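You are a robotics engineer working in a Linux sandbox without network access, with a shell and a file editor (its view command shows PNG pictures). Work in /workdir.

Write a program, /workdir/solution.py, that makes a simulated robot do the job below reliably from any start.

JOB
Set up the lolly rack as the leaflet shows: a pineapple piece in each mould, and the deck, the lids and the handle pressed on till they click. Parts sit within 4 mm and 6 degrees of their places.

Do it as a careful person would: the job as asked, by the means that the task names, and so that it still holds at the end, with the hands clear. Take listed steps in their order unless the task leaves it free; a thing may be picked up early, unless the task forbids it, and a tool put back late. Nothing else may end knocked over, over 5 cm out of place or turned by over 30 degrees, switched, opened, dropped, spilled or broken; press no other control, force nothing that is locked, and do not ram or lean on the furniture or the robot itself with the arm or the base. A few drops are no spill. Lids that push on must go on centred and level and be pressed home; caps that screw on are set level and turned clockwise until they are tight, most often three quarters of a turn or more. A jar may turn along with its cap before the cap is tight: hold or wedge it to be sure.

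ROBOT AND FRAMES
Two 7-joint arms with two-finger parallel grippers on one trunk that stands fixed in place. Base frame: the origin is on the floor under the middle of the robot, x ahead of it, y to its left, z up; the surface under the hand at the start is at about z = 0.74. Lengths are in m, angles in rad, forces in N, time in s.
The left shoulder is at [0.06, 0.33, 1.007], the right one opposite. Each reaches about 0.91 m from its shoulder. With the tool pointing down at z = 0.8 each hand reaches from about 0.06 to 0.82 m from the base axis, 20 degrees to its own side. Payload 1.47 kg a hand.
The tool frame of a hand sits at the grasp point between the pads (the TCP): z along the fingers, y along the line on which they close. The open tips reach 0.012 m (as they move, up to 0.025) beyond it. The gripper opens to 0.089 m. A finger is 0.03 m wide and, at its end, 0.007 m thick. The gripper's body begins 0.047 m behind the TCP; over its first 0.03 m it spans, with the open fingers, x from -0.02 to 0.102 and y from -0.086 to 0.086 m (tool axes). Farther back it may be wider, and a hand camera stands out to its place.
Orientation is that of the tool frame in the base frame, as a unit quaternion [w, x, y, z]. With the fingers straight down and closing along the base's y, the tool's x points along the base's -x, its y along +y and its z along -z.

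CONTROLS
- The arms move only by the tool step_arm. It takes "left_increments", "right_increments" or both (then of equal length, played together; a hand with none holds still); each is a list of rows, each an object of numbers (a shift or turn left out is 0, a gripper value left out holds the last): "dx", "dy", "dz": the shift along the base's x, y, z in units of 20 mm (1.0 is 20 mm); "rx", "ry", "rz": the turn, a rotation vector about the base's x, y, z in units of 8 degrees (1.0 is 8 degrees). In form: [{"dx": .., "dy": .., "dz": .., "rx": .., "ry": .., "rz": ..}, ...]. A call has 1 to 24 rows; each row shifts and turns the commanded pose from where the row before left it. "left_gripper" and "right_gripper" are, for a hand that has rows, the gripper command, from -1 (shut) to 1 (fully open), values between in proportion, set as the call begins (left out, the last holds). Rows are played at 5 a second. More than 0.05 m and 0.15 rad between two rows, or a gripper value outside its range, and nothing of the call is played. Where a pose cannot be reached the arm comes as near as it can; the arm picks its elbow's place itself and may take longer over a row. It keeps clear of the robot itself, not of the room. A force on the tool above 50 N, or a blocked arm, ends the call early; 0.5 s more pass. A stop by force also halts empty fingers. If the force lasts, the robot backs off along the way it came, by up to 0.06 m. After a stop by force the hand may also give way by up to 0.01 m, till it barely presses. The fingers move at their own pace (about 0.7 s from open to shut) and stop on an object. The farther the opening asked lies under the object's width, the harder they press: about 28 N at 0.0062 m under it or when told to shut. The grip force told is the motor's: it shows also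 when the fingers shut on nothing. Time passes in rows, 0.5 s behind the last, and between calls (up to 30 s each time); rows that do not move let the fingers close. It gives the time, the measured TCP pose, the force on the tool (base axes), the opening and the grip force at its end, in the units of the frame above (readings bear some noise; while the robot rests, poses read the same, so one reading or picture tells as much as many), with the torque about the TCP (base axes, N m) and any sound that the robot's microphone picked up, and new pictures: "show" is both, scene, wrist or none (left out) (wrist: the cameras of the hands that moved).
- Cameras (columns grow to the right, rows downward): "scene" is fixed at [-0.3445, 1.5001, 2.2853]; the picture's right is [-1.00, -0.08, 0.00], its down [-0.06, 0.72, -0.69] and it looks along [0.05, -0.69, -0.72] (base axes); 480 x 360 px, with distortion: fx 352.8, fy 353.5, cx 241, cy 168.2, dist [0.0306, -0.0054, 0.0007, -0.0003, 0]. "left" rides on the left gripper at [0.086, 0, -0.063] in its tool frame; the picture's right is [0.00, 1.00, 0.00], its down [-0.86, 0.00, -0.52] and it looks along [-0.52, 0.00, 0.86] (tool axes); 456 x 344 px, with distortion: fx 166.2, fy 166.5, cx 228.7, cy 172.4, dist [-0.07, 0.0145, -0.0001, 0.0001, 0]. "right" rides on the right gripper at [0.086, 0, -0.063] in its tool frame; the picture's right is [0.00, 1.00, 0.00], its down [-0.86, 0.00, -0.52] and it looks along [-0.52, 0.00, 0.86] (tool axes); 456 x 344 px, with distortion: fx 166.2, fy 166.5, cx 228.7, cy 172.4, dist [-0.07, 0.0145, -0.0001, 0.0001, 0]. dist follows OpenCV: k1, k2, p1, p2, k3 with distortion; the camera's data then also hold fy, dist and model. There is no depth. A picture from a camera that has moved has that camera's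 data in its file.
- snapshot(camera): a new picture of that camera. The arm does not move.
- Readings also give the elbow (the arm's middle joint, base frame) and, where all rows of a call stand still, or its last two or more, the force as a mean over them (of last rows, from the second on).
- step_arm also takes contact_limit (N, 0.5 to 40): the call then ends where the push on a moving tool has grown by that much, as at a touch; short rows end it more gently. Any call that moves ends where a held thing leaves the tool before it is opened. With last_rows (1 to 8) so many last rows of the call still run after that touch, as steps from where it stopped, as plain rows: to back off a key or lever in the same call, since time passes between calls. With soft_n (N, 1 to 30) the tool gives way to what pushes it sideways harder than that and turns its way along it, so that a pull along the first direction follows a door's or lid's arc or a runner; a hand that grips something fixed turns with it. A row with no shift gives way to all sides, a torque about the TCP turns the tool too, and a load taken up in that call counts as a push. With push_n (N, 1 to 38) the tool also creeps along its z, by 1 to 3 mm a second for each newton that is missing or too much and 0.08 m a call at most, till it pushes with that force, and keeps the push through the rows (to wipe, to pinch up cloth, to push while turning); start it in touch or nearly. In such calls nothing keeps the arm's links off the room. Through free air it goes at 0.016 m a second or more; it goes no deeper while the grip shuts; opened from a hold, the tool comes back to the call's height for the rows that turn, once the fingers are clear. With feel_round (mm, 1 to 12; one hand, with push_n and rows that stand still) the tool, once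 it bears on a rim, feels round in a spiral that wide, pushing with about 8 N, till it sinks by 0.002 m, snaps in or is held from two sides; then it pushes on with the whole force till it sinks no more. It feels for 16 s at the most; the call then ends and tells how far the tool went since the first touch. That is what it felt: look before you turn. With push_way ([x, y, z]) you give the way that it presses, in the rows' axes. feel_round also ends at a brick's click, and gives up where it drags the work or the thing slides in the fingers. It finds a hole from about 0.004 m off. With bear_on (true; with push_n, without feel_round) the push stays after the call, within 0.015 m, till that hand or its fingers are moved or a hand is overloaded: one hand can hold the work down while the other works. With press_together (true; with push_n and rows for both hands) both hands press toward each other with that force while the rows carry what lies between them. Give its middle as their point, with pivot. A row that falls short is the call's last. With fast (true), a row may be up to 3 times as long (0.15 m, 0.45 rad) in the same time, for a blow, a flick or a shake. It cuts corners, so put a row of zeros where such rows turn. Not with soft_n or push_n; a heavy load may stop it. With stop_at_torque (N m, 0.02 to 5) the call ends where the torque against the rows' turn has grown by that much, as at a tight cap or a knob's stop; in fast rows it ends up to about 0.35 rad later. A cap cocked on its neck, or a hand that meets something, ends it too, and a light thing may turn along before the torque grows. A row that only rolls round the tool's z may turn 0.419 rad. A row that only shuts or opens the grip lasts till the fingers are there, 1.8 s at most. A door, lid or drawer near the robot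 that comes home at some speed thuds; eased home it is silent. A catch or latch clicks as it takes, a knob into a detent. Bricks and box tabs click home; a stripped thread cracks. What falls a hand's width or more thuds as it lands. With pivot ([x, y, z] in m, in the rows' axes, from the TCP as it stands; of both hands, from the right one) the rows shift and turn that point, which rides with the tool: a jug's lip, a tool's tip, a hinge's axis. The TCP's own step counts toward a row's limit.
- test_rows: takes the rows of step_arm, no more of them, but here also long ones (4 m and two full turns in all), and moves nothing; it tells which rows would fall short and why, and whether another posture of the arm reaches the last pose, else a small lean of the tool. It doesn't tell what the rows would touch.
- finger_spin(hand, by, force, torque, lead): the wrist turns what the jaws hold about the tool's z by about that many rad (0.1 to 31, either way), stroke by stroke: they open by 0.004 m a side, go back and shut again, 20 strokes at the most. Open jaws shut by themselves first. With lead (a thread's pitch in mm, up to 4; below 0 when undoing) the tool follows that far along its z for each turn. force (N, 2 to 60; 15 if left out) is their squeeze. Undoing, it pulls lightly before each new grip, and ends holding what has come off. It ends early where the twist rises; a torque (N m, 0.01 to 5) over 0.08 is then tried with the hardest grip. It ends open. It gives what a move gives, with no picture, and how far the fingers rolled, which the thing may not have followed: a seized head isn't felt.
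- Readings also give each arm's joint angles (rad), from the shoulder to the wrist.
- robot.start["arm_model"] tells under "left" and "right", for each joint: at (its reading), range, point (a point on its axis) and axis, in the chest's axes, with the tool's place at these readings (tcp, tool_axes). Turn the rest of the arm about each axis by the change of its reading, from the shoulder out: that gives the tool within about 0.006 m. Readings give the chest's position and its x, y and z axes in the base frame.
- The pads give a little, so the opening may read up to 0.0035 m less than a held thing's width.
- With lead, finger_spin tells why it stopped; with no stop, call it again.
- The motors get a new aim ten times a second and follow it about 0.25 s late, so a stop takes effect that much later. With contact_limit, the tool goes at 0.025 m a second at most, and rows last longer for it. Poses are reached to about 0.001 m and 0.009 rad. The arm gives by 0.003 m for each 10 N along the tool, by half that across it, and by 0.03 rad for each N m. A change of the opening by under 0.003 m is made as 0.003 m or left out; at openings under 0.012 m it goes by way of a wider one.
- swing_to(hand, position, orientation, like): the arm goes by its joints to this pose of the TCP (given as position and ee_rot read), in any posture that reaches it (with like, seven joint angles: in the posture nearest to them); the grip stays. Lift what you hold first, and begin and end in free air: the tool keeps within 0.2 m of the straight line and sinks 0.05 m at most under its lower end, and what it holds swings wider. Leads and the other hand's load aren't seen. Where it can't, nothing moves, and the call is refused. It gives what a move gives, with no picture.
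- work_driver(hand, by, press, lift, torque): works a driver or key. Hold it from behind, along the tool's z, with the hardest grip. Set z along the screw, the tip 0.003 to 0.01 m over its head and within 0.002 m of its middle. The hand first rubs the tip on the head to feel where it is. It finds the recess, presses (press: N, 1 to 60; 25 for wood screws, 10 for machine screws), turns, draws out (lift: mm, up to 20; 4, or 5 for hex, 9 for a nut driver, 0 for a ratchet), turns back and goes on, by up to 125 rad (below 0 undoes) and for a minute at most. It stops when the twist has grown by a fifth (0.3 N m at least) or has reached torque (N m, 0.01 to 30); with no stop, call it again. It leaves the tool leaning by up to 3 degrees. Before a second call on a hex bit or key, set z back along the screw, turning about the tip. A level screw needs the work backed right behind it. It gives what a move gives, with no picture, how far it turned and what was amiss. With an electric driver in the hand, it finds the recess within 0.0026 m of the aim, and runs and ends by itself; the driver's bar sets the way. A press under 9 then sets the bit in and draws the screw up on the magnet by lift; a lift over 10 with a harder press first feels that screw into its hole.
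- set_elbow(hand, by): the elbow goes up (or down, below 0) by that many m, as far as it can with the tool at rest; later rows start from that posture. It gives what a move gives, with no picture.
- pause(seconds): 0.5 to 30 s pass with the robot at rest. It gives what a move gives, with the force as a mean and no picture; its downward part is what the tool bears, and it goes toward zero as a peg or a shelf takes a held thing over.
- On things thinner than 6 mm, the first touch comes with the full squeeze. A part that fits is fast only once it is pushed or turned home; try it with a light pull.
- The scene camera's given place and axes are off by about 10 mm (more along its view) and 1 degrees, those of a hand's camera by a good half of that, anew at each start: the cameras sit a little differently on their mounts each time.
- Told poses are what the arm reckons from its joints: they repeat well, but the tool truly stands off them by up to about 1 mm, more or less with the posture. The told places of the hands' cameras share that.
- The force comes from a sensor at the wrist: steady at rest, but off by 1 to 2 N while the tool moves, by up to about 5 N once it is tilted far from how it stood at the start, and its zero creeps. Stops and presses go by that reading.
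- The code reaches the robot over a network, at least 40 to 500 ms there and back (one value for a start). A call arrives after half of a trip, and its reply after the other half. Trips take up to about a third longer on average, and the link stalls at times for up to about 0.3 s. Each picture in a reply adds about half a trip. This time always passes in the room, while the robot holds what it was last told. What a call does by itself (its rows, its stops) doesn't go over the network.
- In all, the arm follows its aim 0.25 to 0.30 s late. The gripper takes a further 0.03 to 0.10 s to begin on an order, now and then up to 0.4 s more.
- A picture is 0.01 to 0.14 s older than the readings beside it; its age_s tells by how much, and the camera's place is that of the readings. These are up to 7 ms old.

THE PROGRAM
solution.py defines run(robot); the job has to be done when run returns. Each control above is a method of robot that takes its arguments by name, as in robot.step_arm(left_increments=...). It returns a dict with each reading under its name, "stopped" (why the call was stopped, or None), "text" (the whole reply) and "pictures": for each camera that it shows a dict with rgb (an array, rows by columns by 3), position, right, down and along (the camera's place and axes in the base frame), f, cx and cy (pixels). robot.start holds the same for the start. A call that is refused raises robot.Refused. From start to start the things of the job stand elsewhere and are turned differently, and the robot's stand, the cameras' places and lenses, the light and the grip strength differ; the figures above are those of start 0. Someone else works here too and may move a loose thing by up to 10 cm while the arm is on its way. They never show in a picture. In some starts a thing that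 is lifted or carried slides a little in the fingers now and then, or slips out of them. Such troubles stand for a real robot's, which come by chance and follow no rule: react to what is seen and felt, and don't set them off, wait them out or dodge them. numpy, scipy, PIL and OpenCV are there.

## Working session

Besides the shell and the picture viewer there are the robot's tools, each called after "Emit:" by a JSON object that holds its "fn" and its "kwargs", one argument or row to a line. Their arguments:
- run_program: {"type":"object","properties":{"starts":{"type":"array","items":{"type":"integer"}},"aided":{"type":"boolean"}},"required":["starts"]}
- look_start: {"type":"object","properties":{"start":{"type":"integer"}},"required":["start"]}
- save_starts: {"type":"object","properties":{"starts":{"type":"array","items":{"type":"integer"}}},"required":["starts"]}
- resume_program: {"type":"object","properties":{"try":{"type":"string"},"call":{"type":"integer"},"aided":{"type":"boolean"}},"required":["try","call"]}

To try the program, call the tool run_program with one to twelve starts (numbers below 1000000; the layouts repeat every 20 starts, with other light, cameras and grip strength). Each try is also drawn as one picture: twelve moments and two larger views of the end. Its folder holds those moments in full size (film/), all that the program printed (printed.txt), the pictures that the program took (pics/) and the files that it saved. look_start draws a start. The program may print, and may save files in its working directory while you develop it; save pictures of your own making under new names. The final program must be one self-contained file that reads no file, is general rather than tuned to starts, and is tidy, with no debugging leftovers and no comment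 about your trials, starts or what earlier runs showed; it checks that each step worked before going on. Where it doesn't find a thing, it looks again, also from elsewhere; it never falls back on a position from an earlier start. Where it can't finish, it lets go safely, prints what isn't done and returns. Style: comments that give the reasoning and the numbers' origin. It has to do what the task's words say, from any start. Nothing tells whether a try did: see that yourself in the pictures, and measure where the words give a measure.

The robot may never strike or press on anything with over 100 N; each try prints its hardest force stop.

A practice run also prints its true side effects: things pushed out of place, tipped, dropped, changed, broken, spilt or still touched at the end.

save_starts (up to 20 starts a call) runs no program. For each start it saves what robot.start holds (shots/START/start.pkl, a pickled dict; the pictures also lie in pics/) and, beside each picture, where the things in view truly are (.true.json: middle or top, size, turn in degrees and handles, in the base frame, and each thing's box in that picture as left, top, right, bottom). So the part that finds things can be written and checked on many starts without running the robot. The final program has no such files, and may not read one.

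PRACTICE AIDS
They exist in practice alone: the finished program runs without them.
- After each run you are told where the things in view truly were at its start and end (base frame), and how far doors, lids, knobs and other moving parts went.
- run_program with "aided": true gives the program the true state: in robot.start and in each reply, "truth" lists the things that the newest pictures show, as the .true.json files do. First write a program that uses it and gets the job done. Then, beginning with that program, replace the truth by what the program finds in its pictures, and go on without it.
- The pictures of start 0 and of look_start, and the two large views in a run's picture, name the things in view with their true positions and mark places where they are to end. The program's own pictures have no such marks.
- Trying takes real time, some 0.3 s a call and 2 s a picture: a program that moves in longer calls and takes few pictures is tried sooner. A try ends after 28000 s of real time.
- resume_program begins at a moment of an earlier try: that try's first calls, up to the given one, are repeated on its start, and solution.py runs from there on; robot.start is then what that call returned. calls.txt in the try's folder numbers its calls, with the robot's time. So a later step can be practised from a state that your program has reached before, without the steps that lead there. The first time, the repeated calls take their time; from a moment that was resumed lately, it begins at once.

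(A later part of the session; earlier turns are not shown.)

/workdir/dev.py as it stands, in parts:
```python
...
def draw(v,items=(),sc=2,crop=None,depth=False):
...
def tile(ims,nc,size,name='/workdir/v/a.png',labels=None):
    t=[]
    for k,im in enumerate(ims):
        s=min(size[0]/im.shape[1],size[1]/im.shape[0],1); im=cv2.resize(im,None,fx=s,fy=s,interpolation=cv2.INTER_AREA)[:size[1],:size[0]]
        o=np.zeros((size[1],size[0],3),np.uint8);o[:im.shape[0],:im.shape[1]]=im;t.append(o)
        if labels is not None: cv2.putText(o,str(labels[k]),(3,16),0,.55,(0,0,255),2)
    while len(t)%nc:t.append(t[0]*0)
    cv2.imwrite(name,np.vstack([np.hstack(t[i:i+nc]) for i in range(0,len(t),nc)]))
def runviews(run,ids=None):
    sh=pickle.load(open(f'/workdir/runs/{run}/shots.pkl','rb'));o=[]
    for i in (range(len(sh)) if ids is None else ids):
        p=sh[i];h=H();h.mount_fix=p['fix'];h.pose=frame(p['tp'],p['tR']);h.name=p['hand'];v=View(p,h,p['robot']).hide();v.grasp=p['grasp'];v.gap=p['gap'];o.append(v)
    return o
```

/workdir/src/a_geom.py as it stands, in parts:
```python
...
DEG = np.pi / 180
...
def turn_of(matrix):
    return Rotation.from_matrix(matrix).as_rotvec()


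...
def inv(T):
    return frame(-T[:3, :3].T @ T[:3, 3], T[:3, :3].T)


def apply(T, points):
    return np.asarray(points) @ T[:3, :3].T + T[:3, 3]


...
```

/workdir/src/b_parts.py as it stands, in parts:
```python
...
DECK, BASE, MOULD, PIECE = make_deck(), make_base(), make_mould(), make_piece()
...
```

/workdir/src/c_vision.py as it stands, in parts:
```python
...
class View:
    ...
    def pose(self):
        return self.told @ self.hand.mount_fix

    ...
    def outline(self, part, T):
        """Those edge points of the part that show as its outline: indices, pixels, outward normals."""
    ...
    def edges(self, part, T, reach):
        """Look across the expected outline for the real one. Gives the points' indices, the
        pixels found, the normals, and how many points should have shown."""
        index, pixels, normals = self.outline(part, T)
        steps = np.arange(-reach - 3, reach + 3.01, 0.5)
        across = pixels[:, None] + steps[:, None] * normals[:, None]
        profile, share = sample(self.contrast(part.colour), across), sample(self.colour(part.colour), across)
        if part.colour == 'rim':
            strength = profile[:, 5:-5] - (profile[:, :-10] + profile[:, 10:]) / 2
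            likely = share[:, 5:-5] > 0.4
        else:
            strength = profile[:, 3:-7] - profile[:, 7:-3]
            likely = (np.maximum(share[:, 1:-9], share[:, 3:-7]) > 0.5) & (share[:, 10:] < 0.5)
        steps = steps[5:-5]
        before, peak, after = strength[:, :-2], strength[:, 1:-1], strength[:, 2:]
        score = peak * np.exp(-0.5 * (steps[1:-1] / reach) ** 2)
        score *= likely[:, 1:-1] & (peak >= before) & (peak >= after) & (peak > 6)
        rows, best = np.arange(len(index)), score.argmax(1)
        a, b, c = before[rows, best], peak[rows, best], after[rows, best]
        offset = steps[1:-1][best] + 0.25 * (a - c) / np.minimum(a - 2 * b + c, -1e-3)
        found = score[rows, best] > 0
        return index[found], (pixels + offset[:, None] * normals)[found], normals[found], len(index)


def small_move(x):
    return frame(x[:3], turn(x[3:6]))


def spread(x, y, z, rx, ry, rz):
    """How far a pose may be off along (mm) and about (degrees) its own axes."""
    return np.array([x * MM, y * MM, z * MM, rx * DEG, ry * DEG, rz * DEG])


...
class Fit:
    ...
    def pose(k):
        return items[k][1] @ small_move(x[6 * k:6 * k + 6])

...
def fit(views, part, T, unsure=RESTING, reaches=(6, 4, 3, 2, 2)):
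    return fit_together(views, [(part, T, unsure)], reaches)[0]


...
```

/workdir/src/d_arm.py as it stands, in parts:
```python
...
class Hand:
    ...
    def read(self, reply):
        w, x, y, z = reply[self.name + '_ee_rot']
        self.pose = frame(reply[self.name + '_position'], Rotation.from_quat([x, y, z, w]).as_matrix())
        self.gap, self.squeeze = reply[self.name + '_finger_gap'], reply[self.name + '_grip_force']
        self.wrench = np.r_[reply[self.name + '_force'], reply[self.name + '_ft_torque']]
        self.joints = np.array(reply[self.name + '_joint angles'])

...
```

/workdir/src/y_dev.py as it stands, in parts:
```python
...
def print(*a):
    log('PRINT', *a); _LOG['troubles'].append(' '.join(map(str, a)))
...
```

View /workdir/v/a.png

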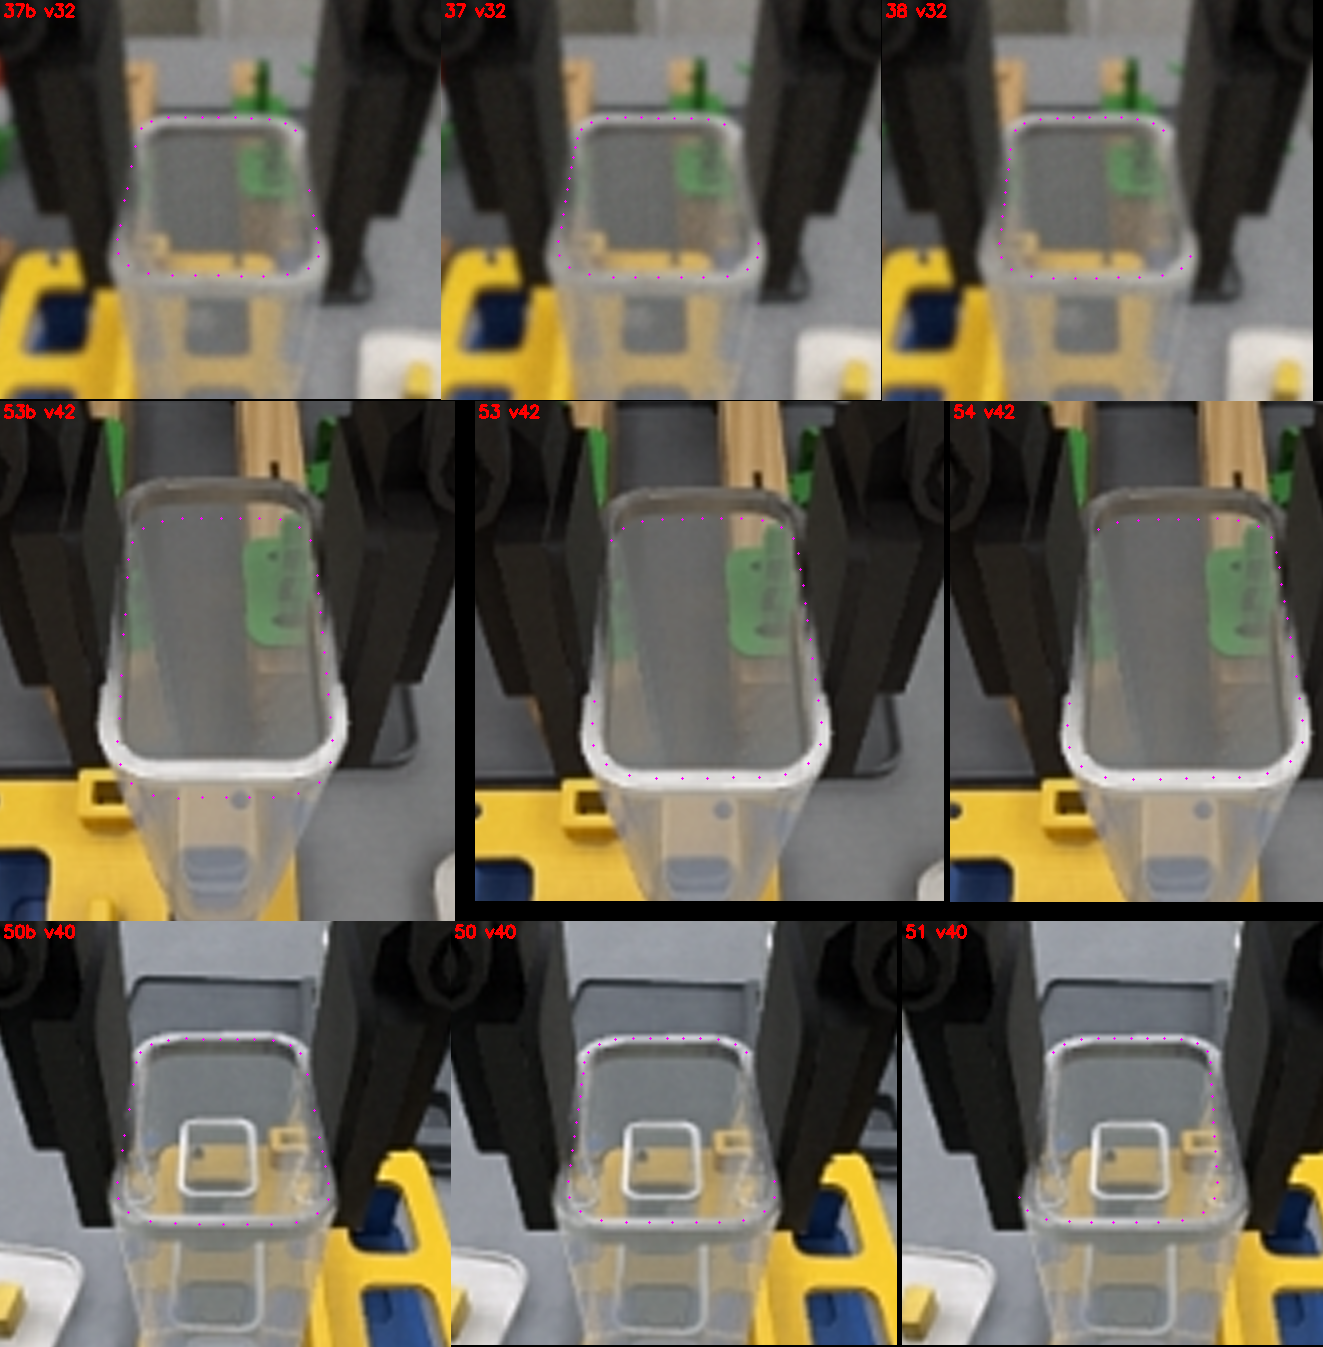

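```bash
cd /workdir && python - <<'E'
s=open('/workdir/src/c_vision.py').read()
s=s.replace('''        index, pixels, normals = self.outline(part, T)
        steps =''','''        index, pixels, normals = self.outline(part, T)
        # Close by, a pixel is finer than the shapes are known, so all is measured in larger steps.
        zoom = np.maximum(1, 0.19 / np.linalg.norm(apply(T, part.points[index]) - self.pose[:3, 3], axis=1))[:, None]
        normals = normals * zoom
        steps =''')
s=s.replace("(pixels + offset[:, None] * normals)[found], normals[found], len(index)","(pixels + offset[:, None] * normals)[found], (normals / zoom ** 2)[found], len(index)")
s=s.replace("likely = share[:, 5:-5] > 0.4","likely = (share[:, 5:-5] > 0.4) | (zoom > 1.2)")
open('/workdir/src/c_vision.py','w').write(s)
E
cat > t10.py <<'E'
from dev import *
ims=[];lab=[]
for run in ('009_start0','009_start19','014_start2','014_start3','014_start6'):
    V=runviews(run);last=None
    for n,v in enumerate(V):
        if v.grasp is None or not .029<v.gap<.034: continue
        T=v.tool@(v.grasp if run<'01' else inv(v.grasp))
        if run>'01' and last==n-1: last=n;continue
        last=n
        f=fit([v],MOULD,T,spread(.7,.7,.7,.7,1,.7),(2,2))
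        o=[]
        for d in ((4,0,0,0,0,0),(-4,0,0,0,0,0),(0,0,4,0,0,0),(0,0,-4,0,0,0),(0,0,0,0,6,0),(0,0,0,0,-6,0)):
            o.append(fit([v],MOULD,T@small_move(spread(*d)),spread(.7,.7,.7,.7,1,.7),(2,2)).support)
        d=inv(T)@f.pose
        print(run,n,'%.2f %d'%(f.support,f.count),np.r_[d[:3,3]*1000,turn_of(d[:3,:3])/DEG],'wrong',np.round(np.array(o)*100).astype(int))
        ims.append(draw(v,[(MOULD,T)],3,14));lab.append(n)
tile(ims,8,(230,300),labels=lab)
E
python t10.py
```

```text
009_start0 9 0.22 6 [ 0.2  0.   0.3 -0.  -0.3  0. ] wrong [43 27 27 22 13 41]
009_start0 15 0.76 26 [ 0.4  0.3  0.4  0.  -0.5 -0. ] wrong [41 41 71 70 70 82]
009_start0 18 0.76 25 [ 0.8 -0.2  0.8 -0.  -0.5 -0. ] wrong [48 31 71 39 62 58]
009_start0 21 0.84 27 [-0.  -0.4  0.4 -0.  -1.  -0. ] wrong [52 22 49 38 58 64]
009_start0 24 0.79 26 [ 0.9  0.   1.   0.  -0.6 -0. ] wrong [72 43 80 47 71 55]
009_start0 27 0.80 28 [ 0.1 -0.3  0.4 -0.  -0.9 -0.1] wrong [56 32 66 39 58 62]
009_start0 30 0.74 26 [ 0.7 -0.3  0.8 -0.  -0.5 -0.1] wrong [73 20 69 27 52 47]
009_start19 9 0.30 10 [-0.2  0.2 -0.3  0.   0.4  0.1] wrong [45 42 39 34 47 37]
009_start19 15 0.74 28 [-0.1  0.2 -0.4  0.   0.   0.1] wrong [28 38 41 80 74 72]
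009_start19 18 0.91 29 [-0.3  0.6  0.2  0.1  0.3 -0. ] wrong [50 48 85 71 93 69]
009_start19 21 0.73 22 [ 0.4 -0.1  0.1  0.   0.  -0. ] wrong [16 32 50 55 55 63]
009_start19 24 0.76 26 [-0.3 -0.1 -0.1  0.  -0.4 -0.1] wrong [29 21  6 59 32 50]
009_start19 27 0.79 26 [-0.2 -0.6  0.1 -0.  -0.8 -0. ] wrong [41 24 26 58 47 67]
009_start19 30 0.83 25 [ 0.2 -0.3  0.3 -0.  -0.4 -0. ] wrong [57 29 18 39 65 52]
014_start2 36 0.76 32 [ 0.2 -0.1 -0.1  0.  -0.1 -0. ] wrong [40 57 54 68 64 79]
014_start2 39 0.67 24 [-0.   0.2 -0.6 -0.   0.7 -0.1] wrong [18 23 35 81 68 55]
014_start2 42 0.50 19 [ 0.5 -0.1  0.5 -0.  -0.3 -0. ] wrong [74 26 54 29 49 51]
014_start3 32 0.94 30 [-0.3 -0.2 -0.6 -0.1 -0.2  0. ] wrong [53 85 25 42 41 69]
014_start6 34 0.64 27 [-0.6  0.1  0.3  0.   0.5 -0.1] wrong [52 30 60 52 67 42]
014_start6 37 0.82 27 [ 0.4 -0.1  0.  -0.1  0.  -0.1] wrong [21 38 51 40 56 53]
014_start6 40 0.76 26 [-0.4  0.   0.4  0.1  0.2 -0.1] wrong [47 84  9 71 64 80]
014_start6 46 0.81 26 [-0.2  0.1 -0.3 -0.1 -0.1 -0. ] wrong [12 51 30 34 26 45]
014_start6 49 0.80 28 [-0.3 -0.2 -0.2  0.  -0.4  0. ] wrong [21 63 22 45 52 53]
014_start6 52 0.84 27 [-0.3 -0.1 -0.3 -0.  -0.4  0. ] wrong [53 74 21 61 18 47]
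```

View /workdir/v/a.png

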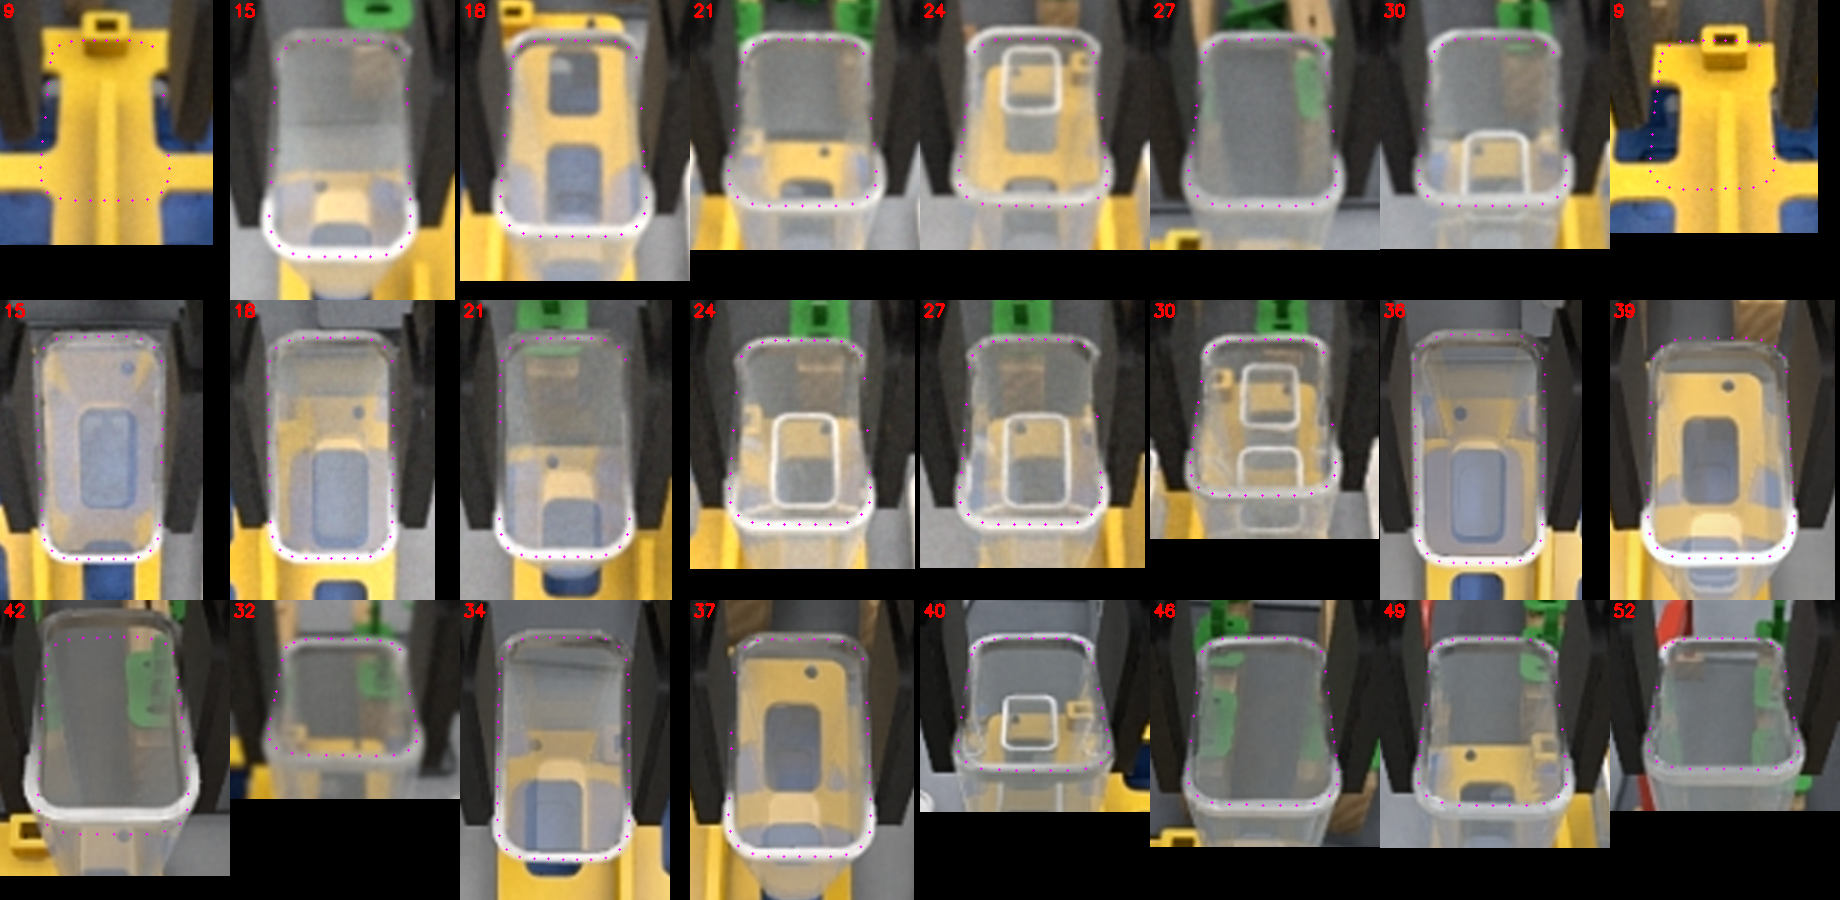

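```bash
cd /workdir && ls && wc -l src/*.py && cat build.sh
```

```text
__pycache__
build.sh
cal004.pkl
cam.py
dev.py
e1.py
e2.py
e3.py
e4.py
explib.py
lids.pkl
lv.py
m1.py
m2.py
m3.py
m4.py
m5.py
m6.py
m7.py
m8.py
mont.py
off.py
pics
runs
sf.py
sheet.py
shots
show.py
solution.py
src
start0
t1.py
t10.py
t2.py
t3.py
t4.py
t5.py
t6.py
t7.py
t8.py
t9.py
v
x1.py
x2.py
x3.py
xhead.py
  171 src/a_geom.py
  181 src/b_parts.py
  370 src/c_vision.py
  253 src/d_arm.py
  113 src/e_scene.py
  160 src/f_grasp.py
  152 src/g_find.py
  233 src/h_job.py
   99 src/y_dev.py
 1732 total
#!/bin/bash
# build.sh -> final solution ; build.sh dev [x.py] -> with logging (+ extra code) ; build.sh resume RUN CALL [x.py]
cd /workdir
if [ "$1" = dev ]; then cat src/[a-y]_*.py $2 > solution.py
elif [ "$1" = resume ]; then cat src/[a-y]_*.py $4 > solution.py
  python -c "import pickle;print('RESUME = (%d, %r)'%($3,pickle.load(open('runs/$2/notes.pkl','rb'))['checks'][$3]))" >> solution.py
else cat src/[a-x]_*.py > solution.py; fi
python -m py_compile solution.py && wc -l solution.py
```

```bash
cd /workdir && cat src/a_geom.py src/b_parts.py
```

```text
from itertools import product

import numpy as np
import cv2
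from scipy import ndimage
from scipy.spatial.transform import Rotation

MM = 0.001
X, Y, Z = np.eye(3)
DEG = np.pi / 180


def turn(vector):
    return Rotation.from_rotvec(vector).as_matrix()


def turn_of(matrix):
    return Rotation.from_matrix(matrix).as_rotvec()


def unit(v):
    return v / (np.linalg.norm(v, axis=-1, keepdims=True) + 1e-12)


def frame(place=(0, 0, 0), axes=None):
    T = np.eye(4)
    T[:3, 3] = place
    if axes is not None:
        T[:3, :3] = axes
    return T


def level(x, y, z, yaw):
    return frame((x, y, z), turn(Z * yaw))


def inv(T):
    return frame(-T[:3, :3].T @ T[:3, 3], T[:3, :3].T)


def apply(T, points):
    return np.asarray(points) @ T[:3, :3].T + T[:3, 3]


def shifted(T, by):
    return frame(T[:3, 3] + by, T[:3, :3])


def yaw_of(T):
    return np.arctan2(T[1, 0], T[0, 0])


def tilt_of(T):
    return np.arccos(np.clip(T[2, 2], -1, 1))


def apart(A, B):
    """Distance and angle between two poses."""
    return np.linalg.norm(A[:3, 3] - B[:3, 3]), np.linalg.norm(turn_of(A[:3, :3] @ B[:3, :3].T))


HALF_TURN = frame(axes=np.diag([-1.0, -1.0, 1.0]))


def twin_nearest(T, to):
    """Every part looks the same after half a turn about its z; pick the twin nearest to a pose."""
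    return T if T[:3, 0] @ to[:3, 0] + T[:3, 1] @ to[:3, 1] >= 0 else T @ HALF_TURN


def rounded(length, width, radius=0.0, at=(0, 0), along=(6, 4), arc=3):
    """Outline of a rounded rectangle, anticlockwise."""
    corners = []
    for k, (sx, sy) in enumerate([(1, 1), (-1, 1), (-1, -1), (1, -1)]):
        a = (k + np.linspace(0, 1, arc + 1 if radius else 1)) * np.pi / 2
        middle = np.array([sx * (length / 2 - radius), sy * (width / 2 - radius)])
        corners.append(middle + radius * np.c_[np.cos(a), np.sin(a)])
    ring = []
    for k in range(4):
        ring += [corners[k], np.linspace(corners[k][-1], corners[(k + 1) % 4][0], along[k % 2] + 1)[1:-1]]
    return np.vstack(ring) + at


def circle(radius, at=(0, 0), n=10):
    a = np.arange(n) * 2 * np.pi / n
    return radius * np.c_[np.cos(a), np.sin(a)] + at


def divided(corners, n):
    corners = np.asarray(corners, float)
    return np.vstack([np.linspace(a, b, n, endpoint=False) for a, b in zip(corners, np.roll(corners, -1, 0))])


def raised(ring, height, plane='xy'):
    """A flat outline in mm as points in m, in one of a part's planes."""
    order = {'xy': [0, 1, 2], 'xz': [0, 2, 1], 'yz': [2, 0, 1]}[plane]
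    return np.c_[ring, np.full(len(ring), height)][:, order] * MM


class Shape:
    """A part as convex solids and flat plates, with points and tangents along its edges."""

    def __init__(self):
        self.solids, self.faces = [], []
        self.points, self.tangents = np.zeros((0, 3)), np.zeros((0, 3))

    def edges(self, starts, ends):
        self.points = np.vstack([self.points, (starts + ends) / 2])
        self.tangents = np.vstack([self.tangents, unit(ends - starts)])

    def ring(self, ring):
        self.edges(ring, np.roll(ring, -1, 0))

    def solid(self, bottom, top, steps=0):
        self.solids.append(np.vstack([bottom, top]))
        self.ring(bottom)
        self.ring(top)
        for k in range(steps):
            self.edges(bottom + (top - bottom) * k / steps, bottom + (top - bottom) * (k + 1) / steps)
        return self

    def plate(self, rings, low, high, plane='xy', slices=3):
        for height in np.linspace(low, high, slices):
            self.faces.append([raised(ring, height, plane) for ring in rings])
        for ring in self.faces[-1] + self.faces[-slices]:
            self.ring(ring)
        return self


def box(x, y, z, T=np.eye(4)):
    """A box from its spans in mm in the frame T, as (pose of its middle, half sizes)."""
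    spans = np.sort(np.array([x, y, z], float), axis=1) * MM
    return T @ frame(spans.mean(1)), (spans[:, 1] - spans[:, 0]) / 2


def placed(T, boxes):
    return [(T @ pose, half) for pose, half in boxes]


def distance(points, boxes):
    """How far each point is from the nearest box; below 0 inside one."""
    nearest = np.full(points.shape[:-1], 1.0)
    for pose, half in boxes:
        q = np.abs((points - pose[:3, 3]) @ pose[:3, :3]) - half
        outside = np.maximum(q, 0)
        inside = np.minimum(np.maximum(np.maximum(q[..., 0], q[..., 1]), q[..., 2]), 0)
        nearest = np.minimum(nearest, np.sqrt(np.einsum('...i,...i', outside, outside)) + inside)
    return nearest


def clearance(poses, boxes, obstacles, enough=0.03):
    """For each pose of a body made of boxes, the gap to the nearest obstacle, up to `enough` and
    below 0 where they overlap. Two boxes are apart if one of 15 axes separates them."""
    middles = np.reshape(poses, (-1, 1, 4, 4)) @ np.array([pose for pose, _ in boxes])
    halves = np.array([half for _, half in boxes])
    least = np.full(len(middles), enough)
    for pose, half in obstacles:
        offset = (middles[..., :3, 3] - pose[:3, 3]) @ pose[:3, :3]
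        rough = np.linalg.norm(np.maximum(np.abs(offset) - half, 0), axis=-1) - np.linalg.norm(halves, axis=1)
        n, k = np.nonzero(rough < least[:, None])
        if len(n):
            own = middles[n, k, :3, :3].swapaxes(1, 2) @ pose[:3, :3]
            axes = np.hstack([np.broadcast_to(np.eye(3), own.shape), own] + [np.cross(own, e) for e in (X, Y, Z)])
            length = np.linalg.norm(axes, axis=-1)
            gap = (np.abs(axes @ offset[n, k, :, None]) - np.abs(axes @ own.swapaxes(1, 2)) @ halves[k, :, None])
            gap = (gap[..., 0] - np.abs(axes) @ half - 1e-6) / (length + 1e-9)
            np.minimum.at(least, n, gap.max(1))
    return least


def lattice(x, y, z):
    return np.stack(np.meshgrid(x, y, z, indexing='ij'), -1).reshape(-1, 3)


# ------------------------------------------------------------------------------------------------
# The parts. Sizes are in mm, measured on calibrated close-ups of the set. In each part's frame x
# is its long way and z is up when it is in its place.
# ------------------------------------------------------------------------------------------------

TABLE = 0.74
TABLE_BOX = box((0, 2000), (-1500, 1500), (-100, 0), frame(Z * TABLE))
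CELLS = [(68 * i, 36 * j) for j in (1, -1) for i in (-1, 0, 1)]
DECK_SEAT = 56 * MM             # top of the base's end walls
PEG_TOP = 64 * MM
MOULD_HEIGHT = 85 * MM
RIM_SEAT = 91 * MM              # a mould's rim over the table when it stands in the rack
HOLDER_TOP = 54 * MM
HANDLE_SEAT = 57 * MM


class Part(Shape):
    """A shape with its colour, boxes that enclose it, and marks to search for it by: layers of
    (colour, height, points that have this colour, points that have not)."""

    def __init__(self, name, colour):
        super().__init__()
        self.name, self.colour, self.boxes, self.marks, self.grips = name, colour, [], [], []
        self.last_seen = None


def grid_mm(xs, ys):
    return np.array([(x, y) for x in xs for y in ys], float)


def make_deck():
    deck = Part('deck', 'yellow')
    holes = [rounded(51.4, 30, 8, cell, along=(4, 2), arc=2) for cell in CELLS]
    deck.plate([rounded(240, 130, 10, along=(20, 10))] + holes, 0, 3, slices=2)
    for ring, top in [(rounded(136, 8), 21)] + [(rounded(19, 21, 3, (x, 0), (1, 1)), 15) for x in (-109, 109)]:
        deck.solids.append(np.vstack([raised(ring, 3), raised(ring, top)]))
    deck.boxes = [box((-120, 120), (-65, 65), (0, 3)), box((-68, 68), (-4, 4), (3, 21))]
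    deck.boxes += [box((99 * side, 119 * side), (-11, 11), (3, 15)) for side in (-1, 1)]
    deck.marks = [('yellow', 3, grid_mm((-108, -34, 34, 108), (-58, -36, 0, 36, 58)),
                   np.vstack([CELLS, grid_mm((-90, 0, 90), (-77, 77)), grid_mm((-132, 132), (-40, 40))]))]
    return deck


def make_base():
    base = Part('base', 'blue')
    floor = rounded(240, 130, 10, along=(24, 12))
    base.solid(raised(floor, 0), raised(floor, 10))
    for side in (-1, 1):
        for y0, y1, low in [(-57.5, -35, 10), (35, 57.5, 10), (-57.5, 57.5, 39)]:
            ring = rounded(11.4, y1 - y0, at=(112 * side, (y0 + y1) / 2), along=(1, 3 if low == 10 else 12))
            base.solid(raised(ring, low), raised(ring, 54), steps=5 if low == 10 else 1)
        for y in (-46, 46):
            base.solids.append(np.vstack([raised(circle(2.5, (112 * side, y)), 54),
                                          raised(circle(1.5, (112 * side, y)), 64)]))
        base.boxes.append(box((106 * side, 118 * side), (-58, 58), (0, 60)))
    base.boxes.append(box((-120, 120), (-65, 65), (0, 10)))
    base.marks = [('blue', 10, grid_mm((-100, -50, 0, 50, 100), (-55, 0, 55)), grid_mm((-60, 0, 60), (-80, 80))),
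                  ('blue', 54, grid_mm((-112, 112), (-50, -25, 0, 25, 50)), grid_mm((-135, 135), (-30, 30)))]
    return base


def make_mould():
    """Only the white rim of a clear mould shows well; the frame is in the rim's middle."""
    mould = Part('mould', 'rim')
    mould.ring(raised(rounded(52, 30, 7, along=(10, 5), arc=3), -1.5))
    mould.boxes = [box((-27, 27), (-16, 16), (-85, 0))]
    mould.marks = [('rim', 0, rounded(52, 30, 7, along=(5, 2), arc=1),
                    np.vstack([rounded(40, 18, along=(3, 1)), rounded(64, 42, along=(3, 2))]))]
    return mould


def make_piece():
    piece = Part('pineapple piece', 'yellow')
    ring = rounded(24, 12, along=(6, 4))
    piece.solid(raised(ring, 0), raised(ring, 16), steps=3)
    piece.boxes = [box((-12, 12), (-7, 7), (0, 16))]
    piece.marks = [('yellow', 14, grid_mm((-9, -3, 3, 9), (-3, 3)), rounded(46, 36, 14, along=(2, 1), arc=2))]
    return piece


def make_lid():
    """The frame is in the plate's underside, where the lid rests on a mould's rim."""
    lid = Part('lid', 'green')
    plate = rounded(58, 36, 9, along=(10, 5), arc=4)
    lid.solid(raised(plate, 0), raised(plate, 3))
    lid.solid(raised(rounded(45, 24, 5), -6), raised(rounded(49, 27, 6), 0))
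    a = np.linspace(np.pi, 2 * np.pi, 7)
    side = np.linspace(-6, -46, 11)[:-1]
    stick = np.vstack([np.c_[np.full(10, -6), side], np.c_[6 * np.cos(a), 6 * np.sin(a) - 46],
                       np.c_[np.full(10, 6), side[::-1]]])
    lid.solid(raised(stick, -1.2, 'xz'), raised(stick, 1.2, 'xz'))
    half = [(8, 3), (9.5, 13), (14, 24), (7.5, 22), (9, 32), (3.5, 27)]
    lid.plate([divided(half + [(0, 37)] + [(-x, z) for x, z in half[::-1]], 2)], -5, 5, 'xz', slices=6)
    lid.boxes = [box((-29, 29), (-10, 10), (0, 3)), box((-22, 22), (-18, 18), (0, 3)),
                 box((-26.5, 26.5), (-15.5, 15.5), (0, 3)), box((-23, 23), (-12.5, 12.5), (-6, 0)),
                 box((-6, 6), (-1.3, 1.3), (-52, -6)), box((-9.5, 9.5), (-5, 5), (3, 35)),
                 box((-13, 13), (-5, 5), (16, 25))]
    return lid


def make_handle():
    """The frame is midway between the tips of the legs."""
    handle = Part('handle', 'red')
    a = np.linspace(0, np.pi / 2, 5)
    for side in (-1, 1):
        rails = []
        for out in (-3.6, 3.6):
            path = np.vstack([np.c_[np.full(9, 109 + out), np.linspace(0, 76, 10)[:-1]],
                              np.c_[90 + (19 + out) * np.cos(a), 76 + (19 + out) * np.sin(a)],
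                              np.c_[np.linspace(90, 39, 7)[1:], np.full(6, 95 + out)]]) * (side, 1)
            rails += [raised(path, y, 'xz') for y in (-4.9, 4.9)]
        for rail in rails:
            handle.edges(rail[:-1], rail[1:])
        handle.solids += [np.vstack([rail[k:k + 2] for rail in rails]) for k in range(len(rails[0]) - 1)]
        handle.boxes += [box((105 * side, 113 * side), (-5, 5), (0, 86)),
                         box((96 * side, 109 * side), (-5, 5), (82, 97))]
    sleeve = rounded(78, 15, along=(10, 2))
    handle.solid(raised(sleeve, 88), raised(sleeve, 101), steps=2)
    handle.boxes += [box((-98, 98), (-5, 5), (91, 99)), box((-39, 39), (-7.5, 7.5), (88, 101))]
    handle.marks = [('red', 96, grid_mm(range(-100, 101, 20), (0,)), grid_mm((-70, 0, 70), (-25, 25)))]
    return handle


def make_holder():
    """The two slotted bars in which lids stand and the two blocks in which the handle stands."""
    holder = Part('holder', 'wood')
    for side in (-1, 1):
        bar = rounded(234, 28, at=(0, 45 * side), along=(20, 3))
        block = rounded(25, 25, at=(110 * side, 125), along=(3, 3))
        holder.solid(raised(bar, 4), raised(bar, 54), steps=4).solid(raised(block, 4), raised(block, 27), steps=2)
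        holder.boxes += [box((-117, 117), (31 * side, 59 * side), (0, 54)),
                         box((97 * side, 123 * side), (112, 138), (0, 27))]
    holder.boxes.append(box((-135, 135), (-92, 152), (-10, 4)))
    along = (-110, -41, 0, 41, 110)
    holder.marks = [('wood', 54, grid_mm(along, (-53, -37, 37, 53)),
                     np.vstack([grid_mm(along, (-85, 0, 85)), grid_mm((-135, 135), (-45, 45))])),
                    ('wood', 27, grid_mm((-118, -102, 102, 118), (125,)), grid_mm((-60, 60), (125,)))]
    return holder


def make_leaflet():
    """An A3 sheet that leans back by 30 degrees on a prop; it is known by its coloured drawings."""
    leaflet = Part('leaflet', None)
    lean = frame((0, 0, 0.0045), turn(-X * 30 * DEG))
    leaflet.boxes = [box((-212, 212), (0, 5), (0, 303), lean), box((-212, 212), (75, 170), (0, 125))]
    drawings = [('blue', 185, (-175, -150, -125), (-200, -102)), ('blue', 165, (-70, -51, -30), (0, 102)),
                ('yellow', 211, (-70, -51, -30), (-102, 0)), ('green', 86, (-165, -154, 35, 60), (-102, 0)),
                ('green', 79, (127, 152, 176), (95, 205)), ('green', 51, (127, 152, 176), (95, 205)),
                ('yellow', 90, (115, 140, 165, 190), (95,)), ('yellow', 42, (115, 140, 165, 190), (0,)),
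                ('blue', 55, (12, 80, 90), (-5, 102))]
    for colour, up, on, off in drawings:
        _, back, height = apply(lean, Z * up * MM) / MM
        leaflet.marks.append((colour, height, grid_mm(on, (back,)), grid_mm(off, (back,))))
    return leaflet


DECK, BASE, MOULD, PIECE = make_deck(), make_base(), make_mould(), make_piece()
LID, HANDLE, HOLDER, LEAFLET = make_lid(), make_handle(), make_holder(), make_leaflet()

OPEN = 0.0888


def tip_reach(gap):
    """The fingers swing on 55 mm links, so their tips lie 12 mm (open) to 25 mm past the TCP."""
    return np.sqrt(0.055 ** 2 - (gap / 2 - 0.009) ** 2) - 0.030


def gripper_boxes(gap):
    """The gripper in its tool frame: fingers and links first, then palm, body and camera."""
    pad, tip = gap / 2 / MM, tip_reach(gap) / MM
    boxes = []
    for s in (-1, 1):
        boxes += [box((-16, 16), (s * pad, s * (pad + 7)), (tip - 9, tip)),
                  box((-16, 16), (s * pad, s * (pad + 13)), (tip - 40, tip - 9)),
                  box((-15, 15), (s * (pad + 2), s * (pad + 24)), (tip - 54, tip - 35)),
                  box((-15, 15), (s * (pad + 4), s * (pad + 36)), (tip - 72, tip - 48)),
                  box((-15, 15), (s * 20, s * max(60, pad + 41)), (-100, tip - 68))]
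    return boxes + [box((-20, 27), (-54, 54), (-80, -47)), box((-38, 38), (-52, 52), (-290, -72)),
                    box((68, 102), (-24, 24), (-100, -47))]
```

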